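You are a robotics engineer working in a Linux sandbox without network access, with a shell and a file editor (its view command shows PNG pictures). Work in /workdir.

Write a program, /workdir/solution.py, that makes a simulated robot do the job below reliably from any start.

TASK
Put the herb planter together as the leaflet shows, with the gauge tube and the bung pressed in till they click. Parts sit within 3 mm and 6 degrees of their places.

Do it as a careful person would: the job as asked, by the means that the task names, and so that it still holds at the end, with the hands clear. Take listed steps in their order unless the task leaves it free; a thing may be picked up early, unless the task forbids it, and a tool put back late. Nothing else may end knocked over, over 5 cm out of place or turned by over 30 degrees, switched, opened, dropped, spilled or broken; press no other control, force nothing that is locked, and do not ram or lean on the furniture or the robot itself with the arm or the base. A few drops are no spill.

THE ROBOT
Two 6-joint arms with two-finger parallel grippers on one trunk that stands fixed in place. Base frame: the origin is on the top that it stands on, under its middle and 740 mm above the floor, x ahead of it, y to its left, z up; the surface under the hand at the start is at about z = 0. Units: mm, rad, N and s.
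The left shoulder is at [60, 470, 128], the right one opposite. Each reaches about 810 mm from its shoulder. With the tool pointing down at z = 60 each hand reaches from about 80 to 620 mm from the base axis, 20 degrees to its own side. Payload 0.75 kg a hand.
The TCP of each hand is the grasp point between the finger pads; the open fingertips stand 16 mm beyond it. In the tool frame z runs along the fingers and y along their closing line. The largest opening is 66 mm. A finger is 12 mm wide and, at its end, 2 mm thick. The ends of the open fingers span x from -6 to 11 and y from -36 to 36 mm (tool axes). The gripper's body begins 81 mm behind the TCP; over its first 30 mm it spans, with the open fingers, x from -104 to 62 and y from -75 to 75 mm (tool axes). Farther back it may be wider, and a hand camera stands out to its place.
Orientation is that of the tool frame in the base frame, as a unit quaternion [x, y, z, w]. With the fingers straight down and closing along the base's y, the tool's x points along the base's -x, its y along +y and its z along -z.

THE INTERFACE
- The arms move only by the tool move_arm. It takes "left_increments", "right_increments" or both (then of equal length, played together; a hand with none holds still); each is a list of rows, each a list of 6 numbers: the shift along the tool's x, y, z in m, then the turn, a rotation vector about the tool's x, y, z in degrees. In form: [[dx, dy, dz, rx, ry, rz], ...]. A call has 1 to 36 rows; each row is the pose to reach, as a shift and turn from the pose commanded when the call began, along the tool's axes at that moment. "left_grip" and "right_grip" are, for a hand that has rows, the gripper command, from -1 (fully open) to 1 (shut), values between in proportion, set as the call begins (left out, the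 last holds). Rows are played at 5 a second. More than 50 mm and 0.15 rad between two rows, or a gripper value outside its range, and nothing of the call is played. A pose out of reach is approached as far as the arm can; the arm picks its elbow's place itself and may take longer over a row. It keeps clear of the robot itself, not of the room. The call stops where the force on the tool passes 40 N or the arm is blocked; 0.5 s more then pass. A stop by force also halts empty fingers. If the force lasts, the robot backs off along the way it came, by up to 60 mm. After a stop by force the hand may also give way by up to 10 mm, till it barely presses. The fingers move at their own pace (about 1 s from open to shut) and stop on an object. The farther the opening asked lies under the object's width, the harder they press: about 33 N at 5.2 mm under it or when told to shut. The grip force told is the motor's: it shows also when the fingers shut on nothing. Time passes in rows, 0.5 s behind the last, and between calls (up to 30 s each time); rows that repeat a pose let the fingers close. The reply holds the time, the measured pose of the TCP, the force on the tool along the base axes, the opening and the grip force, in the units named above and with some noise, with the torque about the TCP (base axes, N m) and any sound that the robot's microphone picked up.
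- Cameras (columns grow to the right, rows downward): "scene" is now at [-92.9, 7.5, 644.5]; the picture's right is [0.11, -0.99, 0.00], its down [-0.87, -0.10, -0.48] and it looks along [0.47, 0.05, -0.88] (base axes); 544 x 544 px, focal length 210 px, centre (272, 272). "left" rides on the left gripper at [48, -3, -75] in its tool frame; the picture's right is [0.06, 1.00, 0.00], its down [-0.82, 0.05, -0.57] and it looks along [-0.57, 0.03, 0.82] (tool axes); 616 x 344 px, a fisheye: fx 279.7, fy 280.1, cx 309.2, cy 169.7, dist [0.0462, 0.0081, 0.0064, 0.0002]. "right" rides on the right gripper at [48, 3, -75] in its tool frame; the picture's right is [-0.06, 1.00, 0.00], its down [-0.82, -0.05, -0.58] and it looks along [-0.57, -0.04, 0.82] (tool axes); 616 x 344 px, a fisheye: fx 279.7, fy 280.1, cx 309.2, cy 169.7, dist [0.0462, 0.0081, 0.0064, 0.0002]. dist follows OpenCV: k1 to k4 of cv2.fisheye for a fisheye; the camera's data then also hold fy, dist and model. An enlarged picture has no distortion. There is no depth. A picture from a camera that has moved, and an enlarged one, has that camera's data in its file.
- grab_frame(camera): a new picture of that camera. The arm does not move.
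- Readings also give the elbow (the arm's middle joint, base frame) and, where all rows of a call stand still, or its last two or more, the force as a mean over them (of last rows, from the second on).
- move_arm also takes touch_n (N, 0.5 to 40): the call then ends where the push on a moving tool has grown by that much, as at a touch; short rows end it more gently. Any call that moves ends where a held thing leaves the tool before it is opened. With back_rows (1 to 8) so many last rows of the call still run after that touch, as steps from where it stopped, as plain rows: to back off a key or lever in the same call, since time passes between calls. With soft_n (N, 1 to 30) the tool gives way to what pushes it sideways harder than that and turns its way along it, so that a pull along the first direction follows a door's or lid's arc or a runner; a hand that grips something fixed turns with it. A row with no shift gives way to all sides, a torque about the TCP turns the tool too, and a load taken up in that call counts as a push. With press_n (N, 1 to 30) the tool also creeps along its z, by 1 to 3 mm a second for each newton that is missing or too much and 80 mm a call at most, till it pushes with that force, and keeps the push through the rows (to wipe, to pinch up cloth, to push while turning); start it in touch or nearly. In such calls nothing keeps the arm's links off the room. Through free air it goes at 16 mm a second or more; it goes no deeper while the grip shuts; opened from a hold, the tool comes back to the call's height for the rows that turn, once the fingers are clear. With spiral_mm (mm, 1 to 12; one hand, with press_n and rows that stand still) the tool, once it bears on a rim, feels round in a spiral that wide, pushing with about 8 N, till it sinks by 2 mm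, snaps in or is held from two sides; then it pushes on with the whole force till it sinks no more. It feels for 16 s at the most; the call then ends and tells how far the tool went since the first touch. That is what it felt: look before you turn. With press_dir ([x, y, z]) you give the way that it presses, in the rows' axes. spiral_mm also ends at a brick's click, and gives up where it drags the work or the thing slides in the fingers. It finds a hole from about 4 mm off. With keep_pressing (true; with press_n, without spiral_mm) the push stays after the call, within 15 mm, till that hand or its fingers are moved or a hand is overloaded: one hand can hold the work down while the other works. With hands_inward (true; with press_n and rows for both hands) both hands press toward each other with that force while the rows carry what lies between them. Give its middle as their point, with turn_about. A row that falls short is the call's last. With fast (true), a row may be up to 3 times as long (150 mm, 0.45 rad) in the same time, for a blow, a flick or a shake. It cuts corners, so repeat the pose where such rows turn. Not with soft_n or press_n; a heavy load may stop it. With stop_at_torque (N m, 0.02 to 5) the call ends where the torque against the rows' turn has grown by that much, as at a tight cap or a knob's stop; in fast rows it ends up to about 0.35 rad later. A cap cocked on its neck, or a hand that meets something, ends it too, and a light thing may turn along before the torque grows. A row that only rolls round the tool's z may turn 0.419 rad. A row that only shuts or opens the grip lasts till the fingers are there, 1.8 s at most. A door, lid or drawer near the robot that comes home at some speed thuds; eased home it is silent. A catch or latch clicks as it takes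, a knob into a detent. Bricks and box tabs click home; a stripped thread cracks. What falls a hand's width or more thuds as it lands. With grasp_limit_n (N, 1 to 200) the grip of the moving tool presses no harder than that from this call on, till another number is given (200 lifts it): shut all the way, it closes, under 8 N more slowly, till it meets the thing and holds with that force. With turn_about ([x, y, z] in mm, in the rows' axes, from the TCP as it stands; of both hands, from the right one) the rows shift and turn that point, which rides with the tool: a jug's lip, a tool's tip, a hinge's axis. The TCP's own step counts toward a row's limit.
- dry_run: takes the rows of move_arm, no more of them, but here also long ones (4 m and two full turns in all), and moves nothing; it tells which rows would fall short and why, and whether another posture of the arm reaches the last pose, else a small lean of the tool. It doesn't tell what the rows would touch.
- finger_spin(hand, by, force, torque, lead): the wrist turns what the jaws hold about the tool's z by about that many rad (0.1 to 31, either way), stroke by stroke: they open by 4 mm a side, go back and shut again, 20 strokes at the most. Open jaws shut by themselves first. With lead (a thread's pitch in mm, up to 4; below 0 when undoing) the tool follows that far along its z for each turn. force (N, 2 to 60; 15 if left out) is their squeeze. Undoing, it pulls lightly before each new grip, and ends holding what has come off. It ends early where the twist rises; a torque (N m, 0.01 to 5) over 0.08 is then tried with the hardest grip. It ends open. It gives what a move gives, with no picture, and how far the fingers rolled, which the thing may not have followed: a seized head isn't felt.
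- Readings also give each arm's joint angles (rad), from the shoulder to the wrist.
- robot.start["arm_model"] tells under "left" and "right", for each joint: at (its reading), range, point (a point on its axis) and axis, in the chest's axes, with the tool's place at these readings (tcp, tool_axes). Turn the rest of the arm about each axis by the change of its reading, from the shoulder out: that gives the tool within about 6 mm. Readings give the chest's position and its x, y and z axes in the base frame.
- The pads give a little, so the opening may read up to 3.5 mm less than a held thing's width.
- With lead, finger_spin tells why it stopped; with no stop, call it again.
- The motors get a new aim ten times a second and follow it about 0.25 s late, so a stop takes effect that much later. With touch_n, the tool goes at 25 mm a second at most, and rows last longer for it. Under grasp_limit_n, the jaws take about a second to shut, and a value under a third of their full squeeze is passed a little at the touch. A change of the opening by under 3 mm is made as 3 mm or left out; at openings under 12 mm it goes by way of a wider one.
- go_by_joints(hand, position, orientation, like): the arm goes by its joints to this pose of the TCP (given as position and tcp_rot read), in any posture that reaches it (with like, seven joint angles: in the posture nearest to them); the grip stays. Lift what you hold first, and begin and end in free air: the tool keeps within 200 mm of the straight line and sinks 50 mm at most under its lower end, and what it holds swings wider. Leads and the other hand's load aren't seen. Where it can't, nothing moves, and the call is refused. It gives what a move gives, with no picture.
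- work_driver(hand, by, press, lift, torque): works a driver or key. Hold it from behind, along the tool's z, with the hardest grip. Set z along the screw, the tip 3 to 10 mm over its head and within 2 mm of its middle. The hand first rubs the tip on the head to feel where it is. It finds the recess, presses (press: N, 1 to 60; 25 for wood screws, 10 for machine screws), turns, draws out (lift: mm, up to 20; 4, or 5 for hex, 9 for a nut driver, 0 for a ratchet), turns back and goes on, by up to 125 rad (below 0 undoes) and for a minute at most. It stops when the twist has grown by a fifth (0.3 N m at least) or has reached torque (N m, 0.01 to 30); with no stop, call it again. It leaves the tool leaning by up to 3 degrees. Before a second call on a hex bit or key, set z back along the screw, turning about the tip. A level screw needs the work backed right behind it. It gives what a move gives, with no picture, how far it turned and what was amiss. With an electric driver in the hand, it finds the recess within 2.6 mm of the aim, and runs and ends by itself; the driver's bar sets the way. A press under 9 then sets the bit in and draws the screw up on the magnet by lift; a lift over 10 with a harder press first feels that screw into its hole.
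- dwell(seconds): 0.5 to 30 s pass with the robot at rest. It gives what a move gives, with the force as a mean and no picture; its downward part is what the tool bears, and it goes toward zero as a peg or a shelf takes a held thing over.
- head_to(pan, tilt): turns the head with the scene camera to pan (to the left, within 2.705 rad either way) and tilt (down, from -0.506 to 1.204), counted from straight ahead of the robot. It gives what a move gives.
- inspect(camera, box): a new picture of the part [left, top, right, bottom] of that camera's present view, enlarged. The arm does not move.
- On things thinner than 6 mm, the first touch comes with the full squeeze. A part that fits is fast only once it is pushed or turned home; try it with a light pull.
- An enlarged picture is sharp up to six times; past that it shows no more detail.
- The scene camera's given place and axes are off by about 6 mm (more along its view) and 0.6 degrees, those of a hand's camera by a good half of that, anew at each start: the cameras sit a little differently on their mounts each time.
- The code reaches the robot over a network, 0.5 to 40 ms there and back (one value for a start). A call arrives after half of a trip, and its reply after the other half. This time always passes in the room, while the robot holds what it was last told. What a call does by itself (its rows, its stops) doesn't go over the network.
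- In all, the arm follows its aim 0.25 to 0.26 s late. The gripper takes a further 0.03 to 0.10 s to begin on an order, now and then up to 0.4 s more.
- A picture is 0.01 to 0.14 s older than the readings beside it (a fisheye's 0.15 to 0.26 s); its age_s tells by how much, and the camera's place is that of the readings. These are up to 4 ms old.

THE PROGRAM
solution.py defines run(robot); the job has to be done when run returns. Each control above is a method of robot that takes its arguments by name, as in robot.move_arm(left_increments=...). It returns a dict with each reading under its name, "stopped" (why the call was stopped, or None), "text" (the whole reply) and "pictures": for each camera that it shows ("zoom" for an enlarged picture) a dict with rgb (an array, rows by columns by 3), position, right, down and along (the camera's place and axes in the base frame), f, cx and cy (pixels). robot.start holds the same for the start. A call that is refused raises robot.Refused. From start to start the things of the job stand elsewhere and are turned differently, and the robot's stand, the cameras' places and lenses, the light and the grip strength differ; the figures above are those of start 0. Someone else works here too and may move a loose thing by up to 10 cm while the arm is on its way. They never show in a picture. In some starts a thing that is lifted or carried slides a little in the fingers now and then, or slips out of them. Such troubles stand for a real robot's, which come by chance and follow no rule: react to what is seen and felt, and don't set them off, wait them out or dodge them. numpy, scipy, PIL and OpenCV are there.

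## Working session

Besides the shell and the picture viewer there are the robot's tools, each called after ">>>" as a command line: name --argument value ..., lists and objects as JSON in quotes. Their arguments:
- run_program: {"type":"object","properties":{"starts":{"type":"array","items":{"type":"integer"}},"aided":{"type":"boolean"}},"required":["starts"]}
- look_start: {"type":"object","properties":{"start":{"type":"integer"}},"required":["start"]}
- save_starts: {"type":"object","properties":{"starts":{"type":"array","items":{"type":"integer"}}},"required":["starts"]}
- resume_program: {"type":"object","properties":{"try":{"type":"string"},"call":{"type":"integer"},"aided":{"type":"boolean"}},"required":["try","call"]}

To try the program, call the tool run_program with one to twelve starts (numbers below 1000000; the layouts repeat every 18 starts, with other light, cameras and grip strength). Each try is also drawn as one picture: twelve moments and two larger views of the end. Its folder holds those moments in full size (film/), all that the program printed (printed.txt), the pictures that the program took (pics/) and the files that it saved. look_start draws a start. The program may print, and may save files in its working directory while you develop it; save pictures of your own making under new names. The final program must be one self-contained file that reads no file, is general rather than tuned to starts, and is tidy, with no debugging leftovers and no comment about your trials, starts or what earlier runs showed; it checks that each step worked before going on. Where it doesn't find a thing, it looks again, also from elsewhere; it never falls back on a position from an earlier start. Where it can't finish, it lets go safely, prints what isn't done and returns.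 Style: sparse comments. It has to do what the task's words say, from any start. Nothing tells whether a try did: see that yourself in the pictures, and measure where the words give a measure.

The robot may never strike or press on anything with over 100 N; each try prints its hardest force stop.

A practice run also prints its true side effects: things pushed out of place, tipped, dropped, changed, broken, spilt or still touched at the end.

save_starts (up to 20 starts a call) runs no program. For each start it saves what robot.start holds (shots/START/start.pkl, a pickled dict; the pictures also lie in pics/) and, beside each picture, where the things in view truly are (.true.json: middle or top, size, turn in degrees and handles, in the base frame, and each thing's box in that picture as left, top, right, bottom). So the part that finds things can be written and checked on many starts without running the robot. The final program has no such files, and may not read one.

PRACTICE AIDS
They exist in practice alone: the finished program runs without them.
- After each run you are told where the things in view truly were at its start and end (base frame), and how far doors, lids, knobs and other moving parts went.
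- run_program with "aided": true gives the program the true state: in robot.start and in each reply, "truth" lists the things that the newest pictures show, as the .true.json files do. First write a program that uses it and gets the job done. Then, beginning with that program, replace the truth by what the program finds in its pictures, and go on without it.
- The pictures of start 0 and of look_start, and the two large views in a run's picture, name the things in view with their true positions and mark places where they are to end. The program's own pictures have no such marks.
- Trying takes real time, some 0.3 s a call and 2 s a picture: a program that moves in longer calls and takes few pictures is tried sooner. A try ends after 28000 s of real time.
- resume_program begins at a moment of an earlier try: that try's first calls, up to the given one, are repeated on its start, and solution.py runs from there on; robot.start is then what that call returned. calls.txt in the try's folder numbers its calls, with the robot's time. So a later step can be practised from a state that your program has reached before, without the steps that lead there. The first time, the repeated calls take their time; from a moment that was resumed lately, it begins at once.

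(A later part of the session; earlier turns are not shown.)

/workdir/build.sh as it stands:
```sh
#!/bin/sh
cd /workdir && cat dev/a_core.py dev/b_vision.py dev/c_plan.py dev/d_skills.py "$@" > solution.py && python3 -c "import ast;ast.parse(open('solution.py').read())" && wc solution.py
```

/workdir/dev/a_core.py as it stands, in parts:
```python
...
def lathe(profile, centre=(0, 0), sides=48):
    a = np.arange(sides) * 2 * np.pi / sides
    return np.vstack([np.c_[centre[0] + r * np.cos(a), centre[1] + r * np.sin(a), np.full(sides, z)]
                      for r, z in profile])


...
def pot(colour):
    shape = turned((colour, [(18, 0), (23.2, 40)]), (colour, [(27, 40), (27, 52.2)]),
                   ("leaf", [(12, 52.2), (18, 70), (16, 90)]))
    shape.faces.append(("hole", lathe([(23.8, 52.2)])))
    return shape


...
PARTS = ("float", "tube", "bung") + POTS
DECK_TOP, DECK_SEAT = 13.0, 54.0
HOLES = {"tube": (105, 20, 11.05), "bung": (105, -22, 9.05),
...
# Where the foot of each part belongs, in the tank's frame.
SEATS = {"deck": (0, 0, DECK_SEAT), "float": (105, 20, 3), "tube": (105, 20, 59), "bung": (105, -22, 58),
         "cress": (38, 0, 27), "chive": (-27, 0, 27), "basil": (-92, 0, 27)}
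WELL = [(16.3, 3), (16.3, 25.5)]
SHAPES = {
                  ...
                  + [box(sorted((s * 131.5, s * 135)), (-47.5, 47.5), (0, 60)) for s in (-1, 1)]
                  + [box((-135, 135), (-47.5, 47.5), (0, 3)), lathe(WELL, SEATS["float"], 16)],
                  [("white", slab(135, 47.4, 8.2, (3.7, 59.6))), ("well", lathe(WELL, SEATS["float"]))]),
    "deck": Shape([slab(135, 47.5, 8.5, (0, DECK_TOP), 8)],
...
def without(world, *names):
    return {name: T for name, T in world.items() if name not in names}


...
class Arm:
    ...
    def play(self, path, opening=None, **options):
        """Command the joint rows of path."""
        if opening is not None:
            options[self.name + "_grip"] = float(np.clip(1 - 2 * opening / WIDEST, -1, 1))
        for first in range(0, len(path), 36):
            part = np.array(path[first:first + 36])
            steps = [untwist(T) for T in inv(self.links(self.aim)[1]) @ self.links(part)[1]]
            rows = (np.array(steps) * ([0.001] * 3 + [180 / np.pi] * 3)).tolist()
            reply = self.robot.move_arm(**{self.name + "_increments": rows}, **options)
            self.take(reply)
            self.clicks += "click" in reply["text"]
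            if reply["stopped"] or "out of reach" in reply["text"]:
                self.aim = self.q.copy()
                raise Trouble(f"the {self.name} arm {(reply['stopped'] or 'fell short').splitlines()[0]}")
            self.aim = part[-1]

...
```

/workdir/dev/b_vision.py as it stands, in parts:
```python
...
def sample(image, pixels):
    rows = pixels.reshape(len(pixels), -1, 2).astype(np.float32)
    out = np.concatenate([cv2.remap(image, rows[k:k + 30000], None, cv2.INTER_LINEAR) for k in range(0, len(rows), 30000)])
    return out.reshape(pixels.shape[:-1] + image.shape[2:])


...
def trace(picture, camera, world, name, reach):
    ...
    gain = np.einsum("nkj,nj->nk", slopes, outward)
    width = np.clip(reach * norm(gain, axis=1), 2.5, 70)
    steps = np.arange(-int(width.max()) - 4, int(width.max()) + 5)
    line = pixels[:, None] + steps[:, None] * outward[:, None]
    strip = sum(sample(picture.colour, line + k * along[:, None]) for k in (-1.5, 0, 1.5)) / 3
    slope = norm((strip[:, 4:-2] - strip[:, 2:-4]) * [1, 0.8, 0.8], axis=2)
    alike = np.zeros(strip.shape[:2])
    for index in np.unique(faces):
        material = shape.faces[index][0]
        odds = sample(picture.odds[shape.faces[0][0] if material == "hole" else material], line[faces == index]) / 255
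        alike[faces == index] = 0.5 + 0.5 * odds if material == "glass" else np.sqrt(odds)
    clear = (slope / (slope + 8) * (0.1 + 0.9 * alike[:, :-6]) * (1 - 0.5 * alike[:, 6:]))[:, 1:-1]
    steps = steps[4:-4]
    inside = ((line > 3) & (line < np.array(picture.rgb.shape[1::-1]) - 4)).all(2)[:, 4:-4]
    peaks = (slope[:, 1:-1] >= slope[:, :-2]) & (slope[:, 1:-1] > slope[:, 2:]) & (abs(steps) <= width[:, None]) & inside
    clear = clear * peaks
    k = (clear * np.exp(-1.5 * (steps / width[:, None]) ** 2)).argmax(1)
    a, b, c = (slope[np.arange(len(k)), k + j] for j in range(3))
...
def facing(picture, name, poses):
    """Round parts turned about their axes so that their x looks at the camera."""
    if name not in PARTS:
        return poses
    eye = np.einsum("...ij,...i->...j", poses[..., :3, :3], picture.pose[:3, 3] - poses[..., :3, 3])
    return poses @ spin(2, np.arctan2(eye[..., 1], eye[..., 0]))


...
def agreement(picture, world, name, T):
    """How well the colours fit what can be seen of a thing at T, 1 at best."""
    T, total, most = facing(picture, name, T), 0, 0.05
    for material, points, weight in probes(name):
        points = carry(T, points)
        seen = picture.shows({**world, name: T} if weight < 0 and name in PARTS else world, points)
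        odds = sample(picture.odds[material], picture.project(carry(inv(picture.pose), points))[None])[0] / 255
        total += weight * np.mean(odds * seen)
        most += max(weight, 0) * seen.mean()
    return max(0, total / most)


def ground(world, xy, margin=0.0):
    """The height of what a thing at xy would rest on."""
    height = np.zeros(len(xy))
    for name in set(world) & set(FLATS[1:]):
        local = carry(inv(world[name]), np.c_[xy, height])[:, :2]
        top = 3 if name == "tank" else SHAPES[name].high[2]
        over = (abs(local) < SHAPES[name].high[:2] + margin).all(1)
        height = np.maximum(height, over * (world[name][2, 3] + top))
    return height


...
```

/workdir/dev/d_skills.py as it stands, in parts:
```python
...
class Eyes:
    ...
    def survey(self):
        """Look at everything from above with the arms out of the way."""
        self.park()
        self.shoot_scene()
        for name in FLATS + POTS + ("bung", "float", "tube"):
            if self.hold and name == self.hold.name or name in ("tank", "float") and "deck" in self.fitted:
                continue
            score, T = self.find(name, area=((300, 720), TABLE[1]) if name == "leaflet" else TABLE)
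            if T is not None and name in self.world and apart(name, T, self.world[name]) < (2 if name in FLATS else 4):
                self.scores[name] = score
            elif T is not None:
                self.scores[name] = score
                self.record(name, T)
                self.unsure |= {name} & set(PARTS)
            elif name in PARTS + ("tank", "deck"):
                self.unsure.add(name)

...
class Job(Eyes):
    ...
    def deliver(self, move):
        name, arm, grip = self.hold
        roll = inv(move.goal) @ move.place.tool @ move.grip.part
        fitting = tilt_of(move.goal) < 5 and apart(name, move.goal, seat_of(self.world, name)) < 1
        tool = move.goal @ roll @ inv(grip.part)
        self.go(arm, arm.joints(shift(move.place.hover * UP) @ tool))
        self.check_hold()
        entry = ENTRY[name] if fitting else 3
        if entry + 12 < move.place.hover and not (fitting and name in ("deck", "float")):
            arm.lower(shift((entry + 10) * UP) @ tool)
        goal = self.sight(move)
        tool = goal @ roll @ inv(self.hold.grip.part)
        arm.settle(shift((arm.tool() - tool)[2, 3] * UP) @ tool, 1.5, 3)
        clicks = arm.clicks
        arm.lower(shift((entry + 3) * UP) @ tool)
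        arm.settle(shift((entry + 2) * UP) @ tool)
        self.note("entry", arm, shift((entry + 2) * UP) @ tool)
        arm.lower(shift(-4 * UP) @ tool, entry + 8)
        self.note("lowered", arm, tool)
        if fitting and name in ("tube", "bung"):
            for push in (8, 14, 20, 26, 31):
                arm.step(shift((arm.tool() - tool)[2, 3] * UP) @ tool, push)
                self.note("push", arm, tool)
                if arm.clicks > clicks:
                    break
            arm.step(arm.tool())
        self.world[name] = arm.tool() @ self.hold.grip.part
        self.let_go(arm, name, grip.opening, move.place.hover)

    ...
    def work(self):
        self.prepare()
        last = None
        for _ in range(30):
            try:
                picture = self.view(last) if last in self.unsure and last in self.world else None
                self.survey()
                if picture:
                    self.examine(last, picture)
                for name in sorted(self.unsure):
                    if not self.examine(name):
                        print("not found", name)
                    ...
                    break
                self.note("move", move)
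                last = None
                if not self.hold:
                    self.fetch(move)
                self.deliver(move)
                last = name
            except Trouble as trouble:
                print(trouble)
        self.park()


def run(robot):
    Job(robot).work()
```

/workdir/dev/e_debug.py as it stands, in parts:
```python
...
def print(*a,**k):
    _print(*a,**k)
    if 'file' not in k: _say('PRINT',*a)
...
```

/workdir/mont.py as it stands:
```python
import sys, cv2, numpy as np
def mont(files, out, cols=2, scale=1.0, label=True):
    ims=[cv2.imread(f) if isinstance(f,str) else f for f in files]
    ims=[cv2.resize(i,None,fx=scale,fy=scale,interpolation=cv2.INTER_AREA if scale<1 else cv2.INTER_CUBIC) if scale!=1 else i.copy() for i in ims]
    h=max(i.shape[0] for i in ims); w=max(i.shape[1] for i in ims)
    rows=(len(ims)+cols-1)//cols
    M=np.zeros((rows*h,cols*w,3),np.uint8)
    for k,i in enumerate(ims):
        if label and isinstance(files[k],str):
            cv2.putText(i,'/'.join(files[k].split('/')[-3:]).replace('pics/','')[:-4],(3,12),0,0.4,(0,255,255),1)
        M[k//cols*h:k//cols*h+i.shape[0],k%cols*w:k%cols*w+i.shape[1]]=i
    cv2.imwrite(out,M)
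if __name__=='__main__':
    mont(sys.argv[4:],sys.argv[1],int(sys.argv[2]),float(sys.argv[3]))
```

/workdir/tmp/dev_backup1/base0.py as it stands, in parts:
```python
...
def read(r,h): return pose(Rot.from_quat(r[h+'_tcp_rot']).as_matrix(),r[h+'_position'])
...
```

>>> run_program --starts '[14]' --aided true

```text
start 14: the program ran to its end; ended at 990 s after 602 calls; force stops 0; side effects: none; picture: runs/012_start14/film.png
truly, at the start (base frame, mm): planter tank middle [210.0, -43.0, 30.0], turned -88.0 degrees; planter deck middle [368.0, -32.0, 7.0], turned -98.0 degrees; basil seedling middle [270.0, 156.0, 62.0], turned -179.0 degrees; chive seedling middle [373.0, 165.0, 62.0], turned -100.0 degrees; cress seedling middle [195.0, 222.0, 62.0], turned 82.0 degrees; level float middle [375.0, -218.0, 63.0], turned -141.0 degrees; gauge tube middle [287.0, -240.0, 43.0], turned -92.0 degrees; filler bung middle [218.0, -237.0, 21.0], turned -92.0 degrees; seedling board middle [284.0, 192.0, 9.0], turned -89.0 degrees; planter leaflet middle [550.0, -132.0, 133.0], turned -89.0 degrees; gauge board middle [287.0, -240.0, 9.0], turned -92.0 degrees
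truly, at the end (base frame, mm): planter tank middle [210.0, -43.0, 30.0], turned -88.0 degrees; planter deck middle [210.0, -44.0, 60.0], turned -88.0 degrees; basil seedling middle [277.0, 185.0, 62.0], turned 179.0 degrees; chive seedling middle [373.0, 165.0, 62.0], turned -100.0 degrees; cress seedling middle [195.0, 222.0, 62.0], turned 82.0 degrees; level float middle [234.0, -147.0, 49.0], turned -138.0 degrees; gauge tube middle [234.0, -148.0, 91.0], turned 124.0 degrees; filler bung middle [217.0, -237.0, 21.0], turned -92.0 degrees; gauge board middle [287.0, -240.0, 9.0], turned -92.0 degrees; seedling board middle [284.0, 192.0, 9.0], turned -89.0 degrees
not found tank
not found tank
the bung is not where it was
not found tank
the bung is not where it was
not found tank
the bung is not where it was
not found tank
the bung is not where it was
not found tank
the bung is not where it was
not found tank
the bung is not where it was
not found tank
the bung is not where it was
not found tank
the bung is not where it was
not found tank
the bung is not where it was
not found tank
the bung is not where it was
not found tank
the bung is not where it was
not found tank
the bung is not where it was
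not found tank
the bung is not where it was
not found tank
the bung is not where it was
not found tank
the bung is not where it was
not found tank
the bung is not where it was
not found tank
the bung is not where it was
not found tank
the bung is not where it was
not found tank
the bung is not where it was
not found tank
the bung is not where it was
not found tank
the bung is not where it was
not found tank
the bung is not where it was
not found tank
the bung is not where it was
not found tank
the bung is not where it was
not found tank
the bung is not where it was
not found tank
the bung is not where it was
not found tank
the bung is not where it was
```

```bash
cd /workdir && head -120 runs/012_start14/log.txt | cut -c1-250; ls runs/012_start14 | head -40
```

```text
[44 79s] calib [89. 72. 87. 92. 73. 90. 71. 63. 78. 67. 64. 79. 58.] 
 [[-0.2  0.1  0.5  0.2 -0.5  0.6 -0.   0.5 -0.4  0.4 -0.6  0.7  1.3  0.5  2.  -0.2 -0.3]
 [-0.5 -0.4  0.2  1.4  0.7 -1.  -1.4  2.2  0.9 -0.4 -1.9  0.5 -0.6 -0.8 -0.3  0.9  0.3]] [-0.2  0.6  0.9  0.7 -0.6  0. ]
[51 93s] examine basil True [273.4 186.1  17.9] moved 0.1  basil err [-3.8  0.8 -0.1] tilt 0/0 z [18.0, 106.0] d001_exam_basil.jpg
[55 100s] examine bung True [ 213.6 -236.4    9.2] moved 0.5  bung err [-4.4  0.6 -0.3] tilt 0/0 z [9.0, 32.0] d002_exam_bung.jpg
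[59 106s] examine chive True [369.7 166.   18.4] moved 0.3  chive err [-3.8  0.8  0.4] tilt 1/0 z [18.0, 106.0] d003_exam_chive.jpg
[62 111s] examine cress True [191.  222.4  18. ] moved 0.7  cress err [-4.1  0.2  0. ] tilt 0/0 z [18.0, 106.0] d004_exam_cress.jpg
[66 119s] examine float True [ 371.7 -217.3   17.9] moved 24.8  float err [-3.6  0.7 -0.6] tilt 0/0 z [18.0, 107.0] d005_exam_float.jpg
[69 123s] examine tube True [ 283.2 -238.7   10.3] moved 0.8  tube err [-3.5  1.  -0.2] tilt 1/0 z [10.0, 75.0] d006_exam_tube.jpg
[69 123s] WORLD next float {'leaflet': 0.43, 'tank': 0.53, 'deck': 0.84, 'gauge board': 0.43, 'seedling board': 0.59, 'basil': 0.56, 'bung': 0.79, 'chive': 0.61, 'cress': 0.66, 'float': 0.73, 'tube': 0.49} d007_world.jpg
[69 123s]      leaflet err [-0.1 -0.6 -0.5] tilt 0/0 z [0.0, 265.0]
[69 123s]      tank err [-3.5  0.4  0. ] tilt 0/0 z [0.0, 60.0]
[69 123s]      deck err [-4.2  0.3 -0.5] tilt 0/0 z [0.0, 13.0]
[69 123s]      gauge board err [-3.5  1.2  0. ] tilt 0/0 z [0.0, 18.0]
[69 123s]      seedling board err [-3.2  0.6  0. ] tilt 0/0 z [0.0, 18.0]
[69 123s]      cress err [-4.1  0.2  0. ] tilt 0/0 z [18.0, 106.0]
[69 123s]      chive err [-3.8  0.8  0.4] tilt 1/0 z [18.0, 106.0]
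[69 123s]      basil err [-3.8  0.8 -0.1] tilt 0/0 z [18.0, 106.0]
[69 123s]      bung err [-4.4  0.6 -0.3] tilt 0/0 z [9.0, 32.0]
[69 123s]      float err [-3.6  0.7 -0.6] tilt 0/0 z [18.0, 107.0]
[69 123s]      tube err [-3.5  1.  -0.2] tilt 1/0 z [10.0, 75.0]
[69 123s] MOVE float right to [ 230.6 -146.7    3. ] tilt 0 cost 1.4 lean -5 open 25.8 hover 40 80 tooltilt 5
[73 136s] fetch float support 0.72 agree 0.86 moved [-0.5 -0.1  0. ] 0.9  d008_fetch_float.jpg
[88 148s] grasp err [-0.7 -0.3  0.1] [-0.1 -0.2 -0.1] F [-2.6 -2.3 -3.5] open 26.0 clicks 0
[89 151s] shut err [ 0.1 -0.7  1.8] [-0.3  0.1 -0.1] F [-3.7 -2.1  0.9] open 10.8 clicks 0
[93 157s] held float support 0.96 agree 0.72 moved [0.8 0.4 1.3] 1.9 [ 0.5 -0.1 -1.3  0.8  0.2 -0.1] d009_held_float.jpg
[93 157s] base tank support 0.66 agree 0.22 moved [-1.3  0.7  0. ] 1.5  d010_base_tank.jpg
[108 170s] entry err [0.6 0.1 1.1] [-0.1 -0.  -0.1] F [-3.7 -5.1 -2.6] open 10.5 clicks 0
[121 179s] lowered err [0.8 1.  0.6] [ 0.4  0.1 -0.1] F [2.8 5.3 2.3] open 10.5 clicks 0
[130 192s] examine float True [ 230.  -146.4    5.1] moved 2.5 seat off [-0.3 -0.6  2.1] float err [-4.1  0.4  0.6] tilt 0/0 z [4.0, 93.0] d011_exam_float.jpg
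[130 192s] FITTED float [104.7  19.4   5.1] 0.2 float err [-4.1  0.4  0.6] tilt 0/0 z [4.0, 93.0]
[130 192s] WORLD next deck {'leaflet': 0.43, 'tank': 0.49, 'deck': 0.83, 'gauge board': 0.49, 'seedling board': 0.77, 'basil': 0.58, 'bung': 0.79, 'chive': 0.61, 'cress': 0.66, 'tube': 0.5, 'float': 0.65} d012_world.jpg
[130 192s]      deck err [-4.2  0.3 -0.5] tilt 0/0 z [0.0, 13.0]
[130 192s] MOVE deck right to [206.5 -42.6  54. ] tilt 0 cost 4.1 lean 0 open 38 hover 40 80 tooltilt 0
[133 200s] fetch deck support 0.86 agree 0.79 moved [-0.4  0.4 -0. ] 0.8  d013_fetch_deck.jpg
[148 212s] grasp err [-0.8 -0.4 -0.4] [-0.3  0.   0.1] F [ 0.9  1.3 -1.1] open 37.8 clicks 0
[149 215s] shut err [-0.5 -0.8 -0.3] [-0.2 -0.2  0.1] F [-0.1  1.2  0.1] open 17.1 clicks 0
[153 221s] held deck support 0.51 agree 0.21 moved [ 0.1  0.1 -0. ] 0.5 [ 0.1 -0.1  0.   0.1 -0.2  0. ] d014_held_deck.jpg
[165 230s] entry err [-0.1 -0.4 -0.5] [ 0.  -0.1  0.2] F [ 1.3  4.3 -4.3] open 17.1 clicks 0
[172 236s] lowered err [-0.6  0.1 -1.3] [ 0.   0.2 -0.2] F [-1.  -2.2 -1.8] open 17.1 clicks 0
[181 248s] examine deck True [206.2 -42.6  53.1] moved 0.8 seat off [-0.  -0.3 -0.9] deck err [-3.8  0.4 -0.4] tilt 0/0 z [53.0, 66.0] d015_exam_deck.jpg
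[184 257s] examine tank False    tank err [-3.5  0.4  0. ] tilt 0/0 z [0.0, 60.0] d016_exam_tank.jpg
[184 257s] PRINT not found tank
[184 257s] FITTED deck [-0.  -0.3 53.1] 0.2 deck err [-3.8  0.4 -0.4] tilt 0/0 z [53.0, 66.0]
[184 257s] WORLD next tube {'leaflet': 0.43, 'gauge board': 0.48, 'seedling board': 0.77, 'basil': 0.58, 'bung': 0.79, 'chive': 0.61, 'cress': 0.67, 'tube': 0.49, 'float': 0.63, 'deck': 0.77} d017_world.jpg
[184 257s]      tube err [-3.5  1.  -0.2] tilt 1/0 z [10.0, 75.0]
[184 257s] MOVE tube right to [ 230.3 -146.7   58.1] tilt 0 cost 1.4 lean -5 open 36 hover 40 60 tooltilt 5
[187 267s] fetch tube support 0.76 agree 0.33 moved [-0.4  0.2 -0.1] 0.9  d018_fetch_tube.jpg
[199 278s] grasp err [-0.2 -0.  -0.5] [ 0.1 -0.1  0.1] F [-2.8 -3.4  0.9] open 36.0 clicks 0
[200 280s] shut err [-0.1 -0.  -0.6] [ 0.1 -0.1  0.1] F [-1.4 -1.3  3.4] open 20.1 clicks 0
[209 297s] held tube support 0.95 agree 0.00 moved [-0.2 -0.1 -0.2] 0.5 [-0.1  0.1  0.3 -0.2 -0.3  0. ] d019_held_tube.jpg
[209 297s] base deck support 0.83 agree 0.75 moved [ 0.1  0.2 -0. ] 0.3  d020_base_deck.jpg
[213 300s] entry err [-0.3 -0.5 -0. ] [-0.   0.1  0.2] F [-2.5 -5.2 -2.3] open 20.1 clicks 0
[229 312s] lowered err [ 0.3 -0.   1.5] [ 0.4  0.  -0.1] F [0.4 0.3 0. ] open 20.1 clicks 0
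[230 313s] push err [-0.6 -1.4  1.3] [-0.1 -0.1 -0.1] F [-0.4 -2.4  7. ] open 20.1 clicks 0
[231 313s] push err [-0.7 -1.3  1.2] [-0.1 -0.1 -0.2] F [ 0.4  1.5 17.5] open 20.1 clicks 0
[232 314s] push err [-0.6 -1.2  1. ] [-0.   0.1 -0.1] F [ 2.3  2.1 24. ] open 20.1 clicks 0
[233 315s] push err [-0.6 -1.2  1. ] [-0.   0.1 -0.1] F [-0.1  1.8 25. ] open 20.1 clicks 0
[234 315s]    TEXT heard: snap
[234 315s] push err [-0.4 -1.1  0.1] [-0.   0.1 -0.2] F [-0.3  1.6 27.9] open 20.1 clicks 0
[244 329s] examine tube True [ 229.2 -147.6   59.4] moved 1.1 seat off [ 0.9 -1.2  1.2] tube err [-4.6  0.3  0.9] tilt 0/0 z [58.0, 123.0] d021_exam_tube.jpg
[247 338s] examine tank False    tank err [-3.5  0.4  0. ] tilt 0/0 z [0.0, 60.0] d022_exam_tank.jpg
[247 338s] PRINT not found tank
[247 338s] FITTED tube [105.9  18.5  59.4] 0.4 tube err [-4.6  0.3  0.9] tilt 0/0 z [58.0, 123.0]
[247 338s] WORLD next bung {'leaflet': 0.43, 'gauge board': 0.5, 'seedling board': 0.77, 'basil': 0.56, 'bung': 0.79, 'chive': 0.6, 'cress': 0.67, 'float': 0.63, 'deck': 0.76, 'tube': 0.56} d023_world.jpg
[247 338s]      bung err [-3.4  0.6 -0.3] tilt 0/0 z [9.0, 32.0]
[247 338s] MOVE bung right to [ 188.3 -148.4   57. ] tilt 0 cost 4.1 lean 0 open 38.8 hover 40 80 tooltilt 0
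[251 348s] fetch bung support 0.84 agree 0.00 moved [-0.6 -0.4 -0.2] 0.7  d024_fetch_bung.jpg
[251 348s] PRINT the bung is not where it was
[258 356s] examine bung True [ 213.5 -236.7    8.9] moved 0.5  bung err [-3.5  0.3 -0.6] tilt 0/0 z [9.0, 32.0] d025_exam_bung.jpg
[261 363s] examine tank False    tank err [-3.5  0.4  0. ] tilt 0/0 z [0.0, 60.0] d026_exam_tank.jpg
[261 363s] PRINT not found tank
[261 363s] WORLD next bung {'leaflet': 0.43, 'gauge board': 0.51, 'seedling board': 0.77, 'basil': 0.57, 'chive': 0.61, 'cress': 0.68, 'float': 0.63, 'deck': 0.75, 'tube': 0.57, 'bung': 0.79} d027_world.jpg
[261 363s]      bung err [-3.5  0.3 -0.6] tilt 0/0 z [9.0, 32.0]
[261 363s] MOVE bung right to [ 188.3 -148.4   57. ] tilt 0 cost 4.2 lean 0 open 38.8 hover 40 80 tooltilt 0
[264 372s] fetch bung support 0.84 agree 0.00 moved [-0.3 -0.  -0.1] 0.3  d028_fetch_bung.jpg
[264 372s] PRINT the bung is not where it was
[271 380s] examine bung True [ 213.6 -236.7    8.7] moved 0.2  bung err [-3.4  0.2 -0.8] tilt 0/0 z [9.0, 32.0] d029_exam_bung.jpg
[274 388s] examine tank False    tank err [-3.5  0.4  0. ] tilt 0/0 z [0.0, 60.0] d030_exam_tank.jpg
[274 388s] PRINT not found tank
[274 388s] WORLD next bung {'leaflet': 0.43, 'gauge board': 0.5, 'seedling board': 0.77, 'basil': 0.58, 'chive': 0.62, 'cress': 0.67, 'float': 0.63, 'deck': 0.75, 'tube': 0.56, 'bung': 0.79} d031_world.jpg
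[274 388s]      bung err [-3.4  0.2 -0.8] tilt 0/0 z [9.0, 32.0]
[274 388s] MOVE bung right to [ 188.3 -148.4   57. ] tilt 0 cost 4.3 lean 0 open 38.8 hover 40 80 tooltilt 0
[278 398s] fetch bung support 0.84 agree 0.00 moved [-0.4  0.1 -0.1] 0.5  d032_fetch_bung.jpg
[278 398s] PRINT the bung is not where it was
[285 406s] examine bung True [ 213.2 -236.8    8.7] moved 0.4  bung err [-3.8  0.2 -0.8] tilt 0/0 z [9.0, 32.0] d033_exam_bung.jpg
[288 414s] examine tank False    tank err [-3.5  0.4  0. ] tilt 0/0 z [0.0, 60.0] d034_exam_tank.jpg
[288 414s] PRINT not found tank
[288 414s] WORLD next bung {'leaflet': 0.43, 'gauge board': 0.51, 'seedling board': 0.77, 'basil': 0.57, 'chive': 0.62, 'cress': 0.68, 'float': 0.63, 'deck': 0.76, 'tube': 0.56, 'bung': 0.79} d035_world.jpg
[288 414s]      bung err [-3.8  0.2 -0.8] tilt 0/0 z [9.0, 32.0]
[288 414s] MOVE bung right to [ 188.3 -148.4   57. ] tilt 0 cost 4.4 lean 0 open 38.8 hover 40 80 tooltilt 0
[292 424s] fetch bung support 0.84 agree 0.00 moved [ 0.   0.2 -0. ] 0.2  d036_fetch_bung.jpg
[292 424s] PRINT the bung is not where it was
[299 432s] examine bung True [ 213.3 -236.6    9. ] moved 0.4  bung err [-3.7  0.3 -0.5] tilt 0/0 z [9.0, 32.0] d037_exam_bung.jpg
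[302 439s] examine tank False    tank err [-3.5  0.4  0. ] tilt 0/0 z [0.0, 60.0] d038_exam_tank.jpg
[302 439s] PRINT not found tank
[302 439s] WORLD next bung {'leaflet': 0.43, 'gauge board': 0.51, 'seedling board': 0.77, 'basil': 0.58, 'chive': 0.61, 'cress': 0.67, 'float': 0.63, 'deck': 0.76, 'tube': 0.55, 'bung': 0.79} d039_world.jpg
[302 439s]      bung err [-3.7  0.3 -0.5] tilt 0/0 z [9.0, 32.0]
[302 439s] MOVE bung right to [ 188.3 -148.4   57. ] tilt 0 cost 4.2 lean 0 open 38.8 hover 40 80 tooltilt 0
[306 449s] fetch bung support 0.84 agree 0.00 moved [-0.1  0.1 -0.1] 0.2  d040_fetch_bung.jpg
[306 449s] PRINT the bung is not where it was
[313 457s] examine bung True [ 213.6 -236.7    9. ] moved 0.3  bung err [-3.4  0.3 -0.5] tilt 0/0 z [9.0, 32.0] d041_exam_bung.jpg
[316 463s] examine tank False    tank err [-3.5  0.4  0. ] tilt 0/0 z [0.0, 60.0] d042_exam_tank.jpg
[316 463s] PRINT not found tank
[316 463s] WORLD next bung {'leaflet': 0.44, 'gauge board': 0.5, 'seedling board': 0.77, 'basil': 0.57, 'chive': 0.61, 'cress': 0.67, 'float': 0.63, 'deck': 0.76, 'tube': 0.56, 'bung': 0.79} d043_world.jpg
[316 463s]      bung err [-3.4  0.3 -0.5] tilt 0/0 z [9.0, 32.0]
[316 463s] MOVE bung right to [ 188.3 -148.4   57. ] tilt 0 cost 4.2 lean 0 open 38.8 hover 40 80 tooltilt 0
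[320 473s] fetch bung support 0.84 agree 0.00 moved [-0.4 -0.  -0.1] 0.4  d044_fetch_bung.jpg
[320 473s] PRINT the bung is not where it was
[327 481s] examine bung True [ 213.3 -236.6    9.1] moved 0.4  bung err [-3.7  0.4 -0.4] tilt 0/0 z [9.0, 32.0] d045_exam_bung.jpg
[330 488s] examine tank False    tank err [-3.5  0.4  0. ] tilt 0/0 z [0.0, 60.0] d046_exam_tank.jpg
[330 488s] PRINT not found tank
[330 488s] WORLD next bung {'leaflet': 0.43, 'gauge board': 0.5, 'seedling board': 0.77, 'basil': 0.57, 'chive': 0.61, 'cress': 0.67, 'float': 0.63, 'deck': 0.76, 'tube': 0.57, 'bung': 0.79} d047_world.jpg
[330 488s]      bung err [-3.7  0.4 -0.4] tilt 0/0 z [9.0, 32.0]
[330 488s] MOVE bung right to [ 188.3 -148.4   57. ] tilt 0 cost 4.2 lean 0 open 38.8 hover 40 80 tooltilt 0
[333 498s] fetch bung support 0.84 agree 0.00 moved [-0.2  0.2 -0.1] 0.3  d048_fetch_bung.jpg
[333 498s] PRINT the bung is not where it was
[340 505s] examine bung True [ 213.4 -236.7    8.8] moved 0.4  bung err [-3.6  0.2 -0.7] tilt 0/0 z [9.0, 32.0] d049_exam_bung.jpg
[343 513s] examine tank False    tank err [-3.5  0.4  0. ] tilt 0/0 z [0.0, 60.0] d050_exam_tank.jpg
[343 513s] PRINT not found tank
calls.txt
d001_exam_basil.jpg
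d002_exam_bung.jpg
d003_exam_chive.jpg
d004_exam_cress.jpg
d005_exam_float.jpg
d006_exam_tube.jpg
d007_world.jpg
d008_fetch_float.jpg
d009_held_float.jpg
d010_base_tank.jpg
d011_exam_float.jpg
d012_world.jpg
d013_fetch_deck.jpg
d014_held_deck.jpg
d015_exam_deck.jpg
d016_exam_tank.jpg
d017_world.jpg
d018_fetch_tube.jpg
d019_held_tube.jpg
d020_base_deck.jpg
d021_exam_tube.jpg
d022_exam_tank.jpg
d023_world.jpg
d024_fetch_bung.jpg
d025_exam_bung.jpg
d026_exam_tank.jpg
d027_world.jpg
d028_fetch_bung.jpg
d029_exam_bung.jpg
d030_exam_tank.jpg
d031_world.jpg
d032_fetch_bung.jpg
d033_exam_bung.jpg
d034_exam_tank.jpg
d035_world.jpg
d036_fetch_bung.jpg
d037_exam_bung.jpg
d038_exam_tank.jpg
d039_world.jpg
```

```bash
cd /workdir/runs/012_start14 && python3 ../../mont.py ../../tmp/a.png 4 0.65 d008* d009* d010* d011* d013* d014* d015* d018* d019* d020* d021* d024*
```

```text
(no output)
```

View /workdir/tmp/a.png

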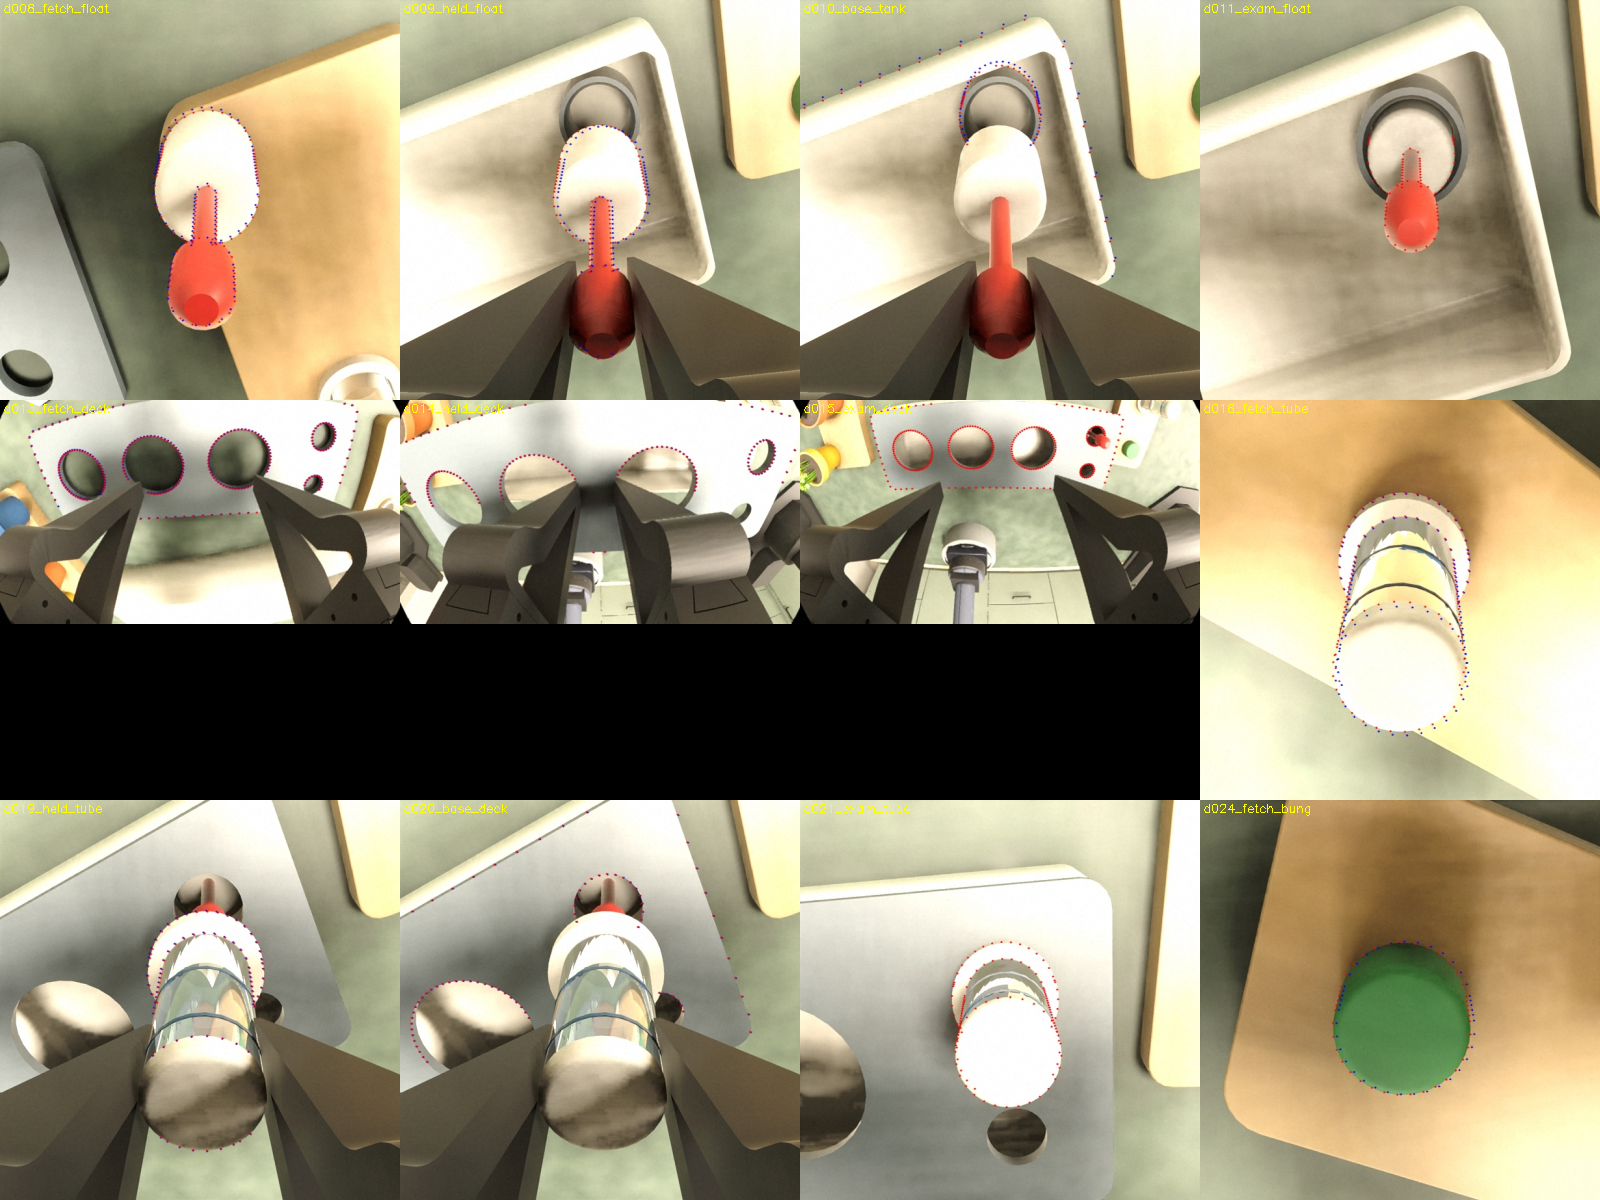

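```bash
cd /workdir
python3 - <<'EOF'
s=open('dev/a_core.py').read()
s=s.replace('DECK_TOP, DECK_SEAT = 13.0, 54.0','DECK_TOP, DECK_SEAT = 13.0, 53.1')
s=s.replace('''"float": (105, 20, 3), "tube": (105, 20, 59), "bung": (105, -22, 58),
         "cress": (38, 0, 27), "chive": (-27, 0, 27), "basil": (-92, 0, 27)}''','''"float": (105, 20, 4), "tube": (105, 20, 58), "bung": (105, -22, 57),
         "cress": (38, 0, 26.1), "chive": (-27, 0, 26.1), "basil": (-92, 0, 26.1)}''')
s=s.replace('WELL = [(16.3, 3), (16.3, 25.5)]','WELL = [(16.3, 4), (16.3, 25.5)]')
s=s.replace('(-47.5, 47.5), (0, 3)), lathe(WELL','(-47.5, 47.5), (0, 4)), lathe(WELL')
s=s.replace('''("well", lathe(WELL, SEATS["float"]))]),''','''("well", lathe(WELL[1:], SEATS["float"])),
                   ("hole", lathe([(14.15, 25.5)], SEATS["float"]))]),''')
s=s.replace('''    shape.faces.append(("hole", lathe([(23.8, 52.2)])))''','''    shape.faces.insert(2, ("hole", lathe([(23.8, 52.2)])))''')
s=s.replace('''self.clicks += "click" in reply["text"]''','''self.clicks += any(line.startswith("heard") and ("snap" in line or "click" in line) for line in reply["text"].splitlines())''')
open('dev/a_core.py','w').write(s)
s=open('dev/b_vision.py').read()
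s=s.replace('''        material = shape.faces[index][0]
        odds = sample(picture.odds[shape.faces[0][0] if material == "hole" else material], line[faces == index]) / 255''','''        material = [material for material, _ in shape.faces[:index + 1] if material != "hole"][-1]
        odds = sample(picture.odds[material], line[faces == index]) / 255''')
s=s.replace('''    T, total, most = facing(picture, name, T), 0, 0.05
''','''    world, T, total, most = without(world, name), facing(picture, name, T), 0, 0.05
''')
s=s.replace('top = 3 if name == "tank"','top = 4 if name == "tank"')
open('dev/b_vision.py','w').write(s)
s=open('dev/d_skills.py').read()
s=s.replace('''            elif name in PARTS + ("tank", "deck"):
                self.unsure.add(name)''','''            elif name in PARTS + ("deck",):
                self.unsure.add(name)''')
s=s.replace('''        last = None
        for _ in range(30):''','''        last, troubles = None, 0
        for _ in range(20):''').replace('''                print(trouble)
''','''                print(trouble)
                troubles += 1
                if troubles > 4:
                    break
''')
s=s.replace('for push in (8, 14, 20, 26, 31):','for push in (8, 14, 19, 23, 27, 30, 33, 35):')
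open('dev/d_skills.py','w').write(s)
EOF
./build.sh dev/e_debug.py
```

```text
 1425  8881 72472 solution.py
```

>>> run_program --starts '[1,6,8,16]' --aided true

```text
start 1: the program ran to its end; ended at 539 s after 360 calls; force stops 0; side effects: none; picture: runs/013_start1/film.png
truly, at the start (base frame, mm): planter tank middle [159.0, 28.0, 30.0], turned -71.0 degrees; planter deck middle [319.0, 21.0, 7.0], turned -89.0 degrees; basil seedling middle [227.0, 255.0, 62.0], turned -15.0 degrees; chive seedling middle [324.0, 210.0, 62.0], turned 85.0 degrees; cress seedling middle [31.0, 255.0, 27.0], turned -103.0 degrees; level float middle [221.0, -126.0, 45.0], turned -36.0 degrees; gauge tube middle [281.0, -277.0, 13.0], turned -118.0 degrees; filler bung middle [297.0, -131.0, 13.0], turned -3.0 degrees; planter leaflet middle [505.0, 60.0, 133.0], turned -89.0 degrees; gauge board middle [235.0, -195.0, 9.0], turned -90.0 degrees; seedling board middle [235.0, 240.0, 9.0], turned -90.0 degrees
truly, at the end (base frame, mm): planter tank middle [119.0, 26.0, 30.0], turned -71.0 degrees; planter deck middle [290.0, -20.0, 15.0], turned -96.0 degrees; basil seedling middle [227.0, 255.0, 62.0], turned -15.0 degrees; chive seedling middle [324.0, 210.0, 62.0], turned 85.0 degrees; cress seedling middle [31.0, 255.0, 27.0], turned -103.0 degrees; level float middle [172.0, -67.0, 49.0], turned 128.0 degrees; gauge tube middle [294.0, -125.0, 53.0], turned -135.0 degrees; filler bung middle [317.0, -132.0, 12.0], turned 177.0 degrees; seedling board middle [235.0, 240.0, 9.0], turned -90.0 degrees; gauge board middle [235.0, -196.0, 9.0], turned -90.0 degrees
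the tank is not where it was
the deck is not where it was
not found deck
the right arm stopped in row 31 (right hand): the arm was blocked; the commanded pose is now the measured one
not found deck
the right arm stopped in row 29 (right hand): the held thing left the tool; the commanded pose is now the measured one
not found bung
not found deck
the right arm fell short

start 6: the program ran to its end; ended at 513 s after 327 calls; force stops 0; side effects: none; picture: runs/013_start6/film.png
truly, at the start (base frame, mm): planter tank middle [130.0, -84.0, 30.0], turned -93.0 degrees; planter deck middle [257.0, -74.0, 7.0], turned -88.0 degrees; basil seedling middle [149.0, 103.0, 62.0], turned 110.0 degrees; chive seedling middle [268.0, 140.0, 62.0], turned -90.0 degrees; cress seedling middle [94.0, 231.0, 27.0], turned -41.0 degrees; level float middle [265.0, -201.0, 16.0], turned -138.0 degrees; gauge tube middle [185.0, -295.0, 43.0], turned -90.0 degrees; filler bung middle [59.0, -306.0, 13.0], turned 94.0 degrees; planter leaflet middle [434.0, -67.0, 133.0], turned -87.0 degrees; seedling board middle [185.0, 140.0, 9.0], turned -90.0 degrees; gauge board middle [185.0, -295.0, 9.0], turned -90.0 degrees
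truly, at the end (base frame, mm): planter tank middle [130.0, -85.0, 30.0], turned -93.0 degrees; planter deck middle [130.0, -85.0, 60.0], turned -93.0 degrees; basil seedling middle [149.0, 103.0, 62.0], turned 110.0 degrees; chive seedling middle [268.0, 140.0, 62.0], turned -90.0 degrees; cress seedling middle [94.0, 231.0, 27.0], turned -41.0 degrees; level float middle [145.0, -191.0, 49.0], turned -154.0 degrees; gauge tube middle [144.0, -191.0, 91.0], turned 157.0 degrees; filler bung middle [59.0, -306.0, 13.0], turned 94.0 degrees; gauge board middle [185.0, -295.0, 9.0], turned -90.0 degrees; seedling board middle [185.0, 140.0, 9.0], turned -90.0 degrees
not found deck
not found deck
the right arm fell short
not found deck
the right arm fell short
not found deck
the right arm fell short
not found deck
the right arm fell short
not found deck
the right arm fell short

start 8: the program ran to its end; ended at 809 s after 636 calls; force stops 0; side effects: none; picture: runs/013_start8/film.png
truly, at the start (base frame, mm): planter tank middle [227.0, -32.0, 30.0], turned -92.0 degrees; planter deck middle [376.0, -32.0, 7.0], turned -95.0 degrees; basil seedling middle [280.0, 180.0, 62.0], turned 93.0 degrees; chive seedling middle [422.0, 299.0, 27.0], turned -52.0 degrees; cress seedling middle [191.0, 177.0, 62.0], turned 24.0 degrees; level float middle [135.0, -225.0, 12.0], turned 86.0 degrees; gauge tube middle [303.0, -249.0, 43.0], turned -91.0 degrees; filler bung middle [395.0, -186.0, 12.0], turned 177.0 degrees; seedling board middle [304.0, 189.0, 9.0], turned -84.0 degrees; gauge board middle [303.0, -249.0, 9.0], turned -91.0 degrees; planter leaflet middle [556.0, -33.0, 133.0], turned -93.0 degrees
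truly, at the end (base frame, mm): planter tank middle [225.0, -34.0, 30.0], turned -93.0 degrees; planter deck middle [225.0, -34.0, 60.0], turned -93.0 degrees; basil seedling middle [460.0, 551.0, 27.0], turned 104.0 degrees; chive seedling middle [227.0, -7.0, 70.0], turned 113.0 degrees; cress seedling middle [223.0, -72.0, 70.0], turned 137.0 degrees; level float middle [240.0, -140.0, 49.0], turned 40.0 degrees; gauge tube middle [240.0, -140.0, 91.0], turned 157.0 degrees; filler bung middle [197.0, -138.0, 69.0], turned 129.0 degrees; gauge board middle [303.0, -249.0, 9.0], turned -91.0 degrees; seedling board middle [304.0, 189.0, 9.0], turned -84.0 degrees
the deck is not where it was
the left arm stopped in row 28 (left hand): the held thing left the tool; the commanded pose is now the measured one
the basil slipped out of the fingers
not found basil
the basil is not where it was
not found basil
the basil is not where it was

start 16: the program ran to its end; ended at 667 s after 521 calls; force stops 0; side effects: none; picture: runs/013_start16/film.png
truly, at the start (base frame, mm): planter tank middle [166.0, 15.0, 30.0], turned -93.0 degrees; planter deck middle [316.0, 28.0, 7.0], turned -89.0 degrees; basil seedling middle [237.0, 246.0, 62.0], turned 11.0 degrees; chive seedling middle [347.0, 248.0, 62.0], turned 91.0 degrees; cress seedling middle [144.0, 252.0, 62.0], turned -128.0 degrees; level float middle [351.0, -184.0, 45.0], turned 127.0 degrees; gauge tube middle [235.0, -195.0, 43.0], turned -90.0 degrees; filler bung middle [165.0, -195.0, 21.0], turned -90.0 degrees; planter leaflet middle [496.0, -30.0, 133.0], turned -95.0 degrees; seedling board middle [242.0, 228.0, 9.0], turned -91.0 degrees; gauge board middle [235.0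, -195.0, 9.0], turned -90.0 degrees
truly, at the end (base frame, mm): planter tank middle [167.0, 15.0, 30.0], turned -93.0 degrees; planter deck middle [168.0, 14.0, 60.0], turned -93.0 degrees; basil seedling middle [173.0, 106.0, 70.0], turned -6.0 degrees; chive seedling middle [169.0, 41.0, 70.0], turned 4.0 degrees; cress seedling middle [167.0, -23.0, 70.0], turned 84.0 degrees; level float middle [182.0, -91.0, 49.0], turned -28.0 degrees; gauge tube middle [183.0, -91.0, 91.0], turned 70.0 degrees; filler bung middle [141.0, -89.0, 69.0], turned 149.0 degrees; seedling board middle [242.0, 228.0, 9.0], turned -91.0 degrees; gauge board middle [235.0, -195.0, 9.0], turned -90.0 degrees
not found cress
the chive is not where it was
not found cress
```

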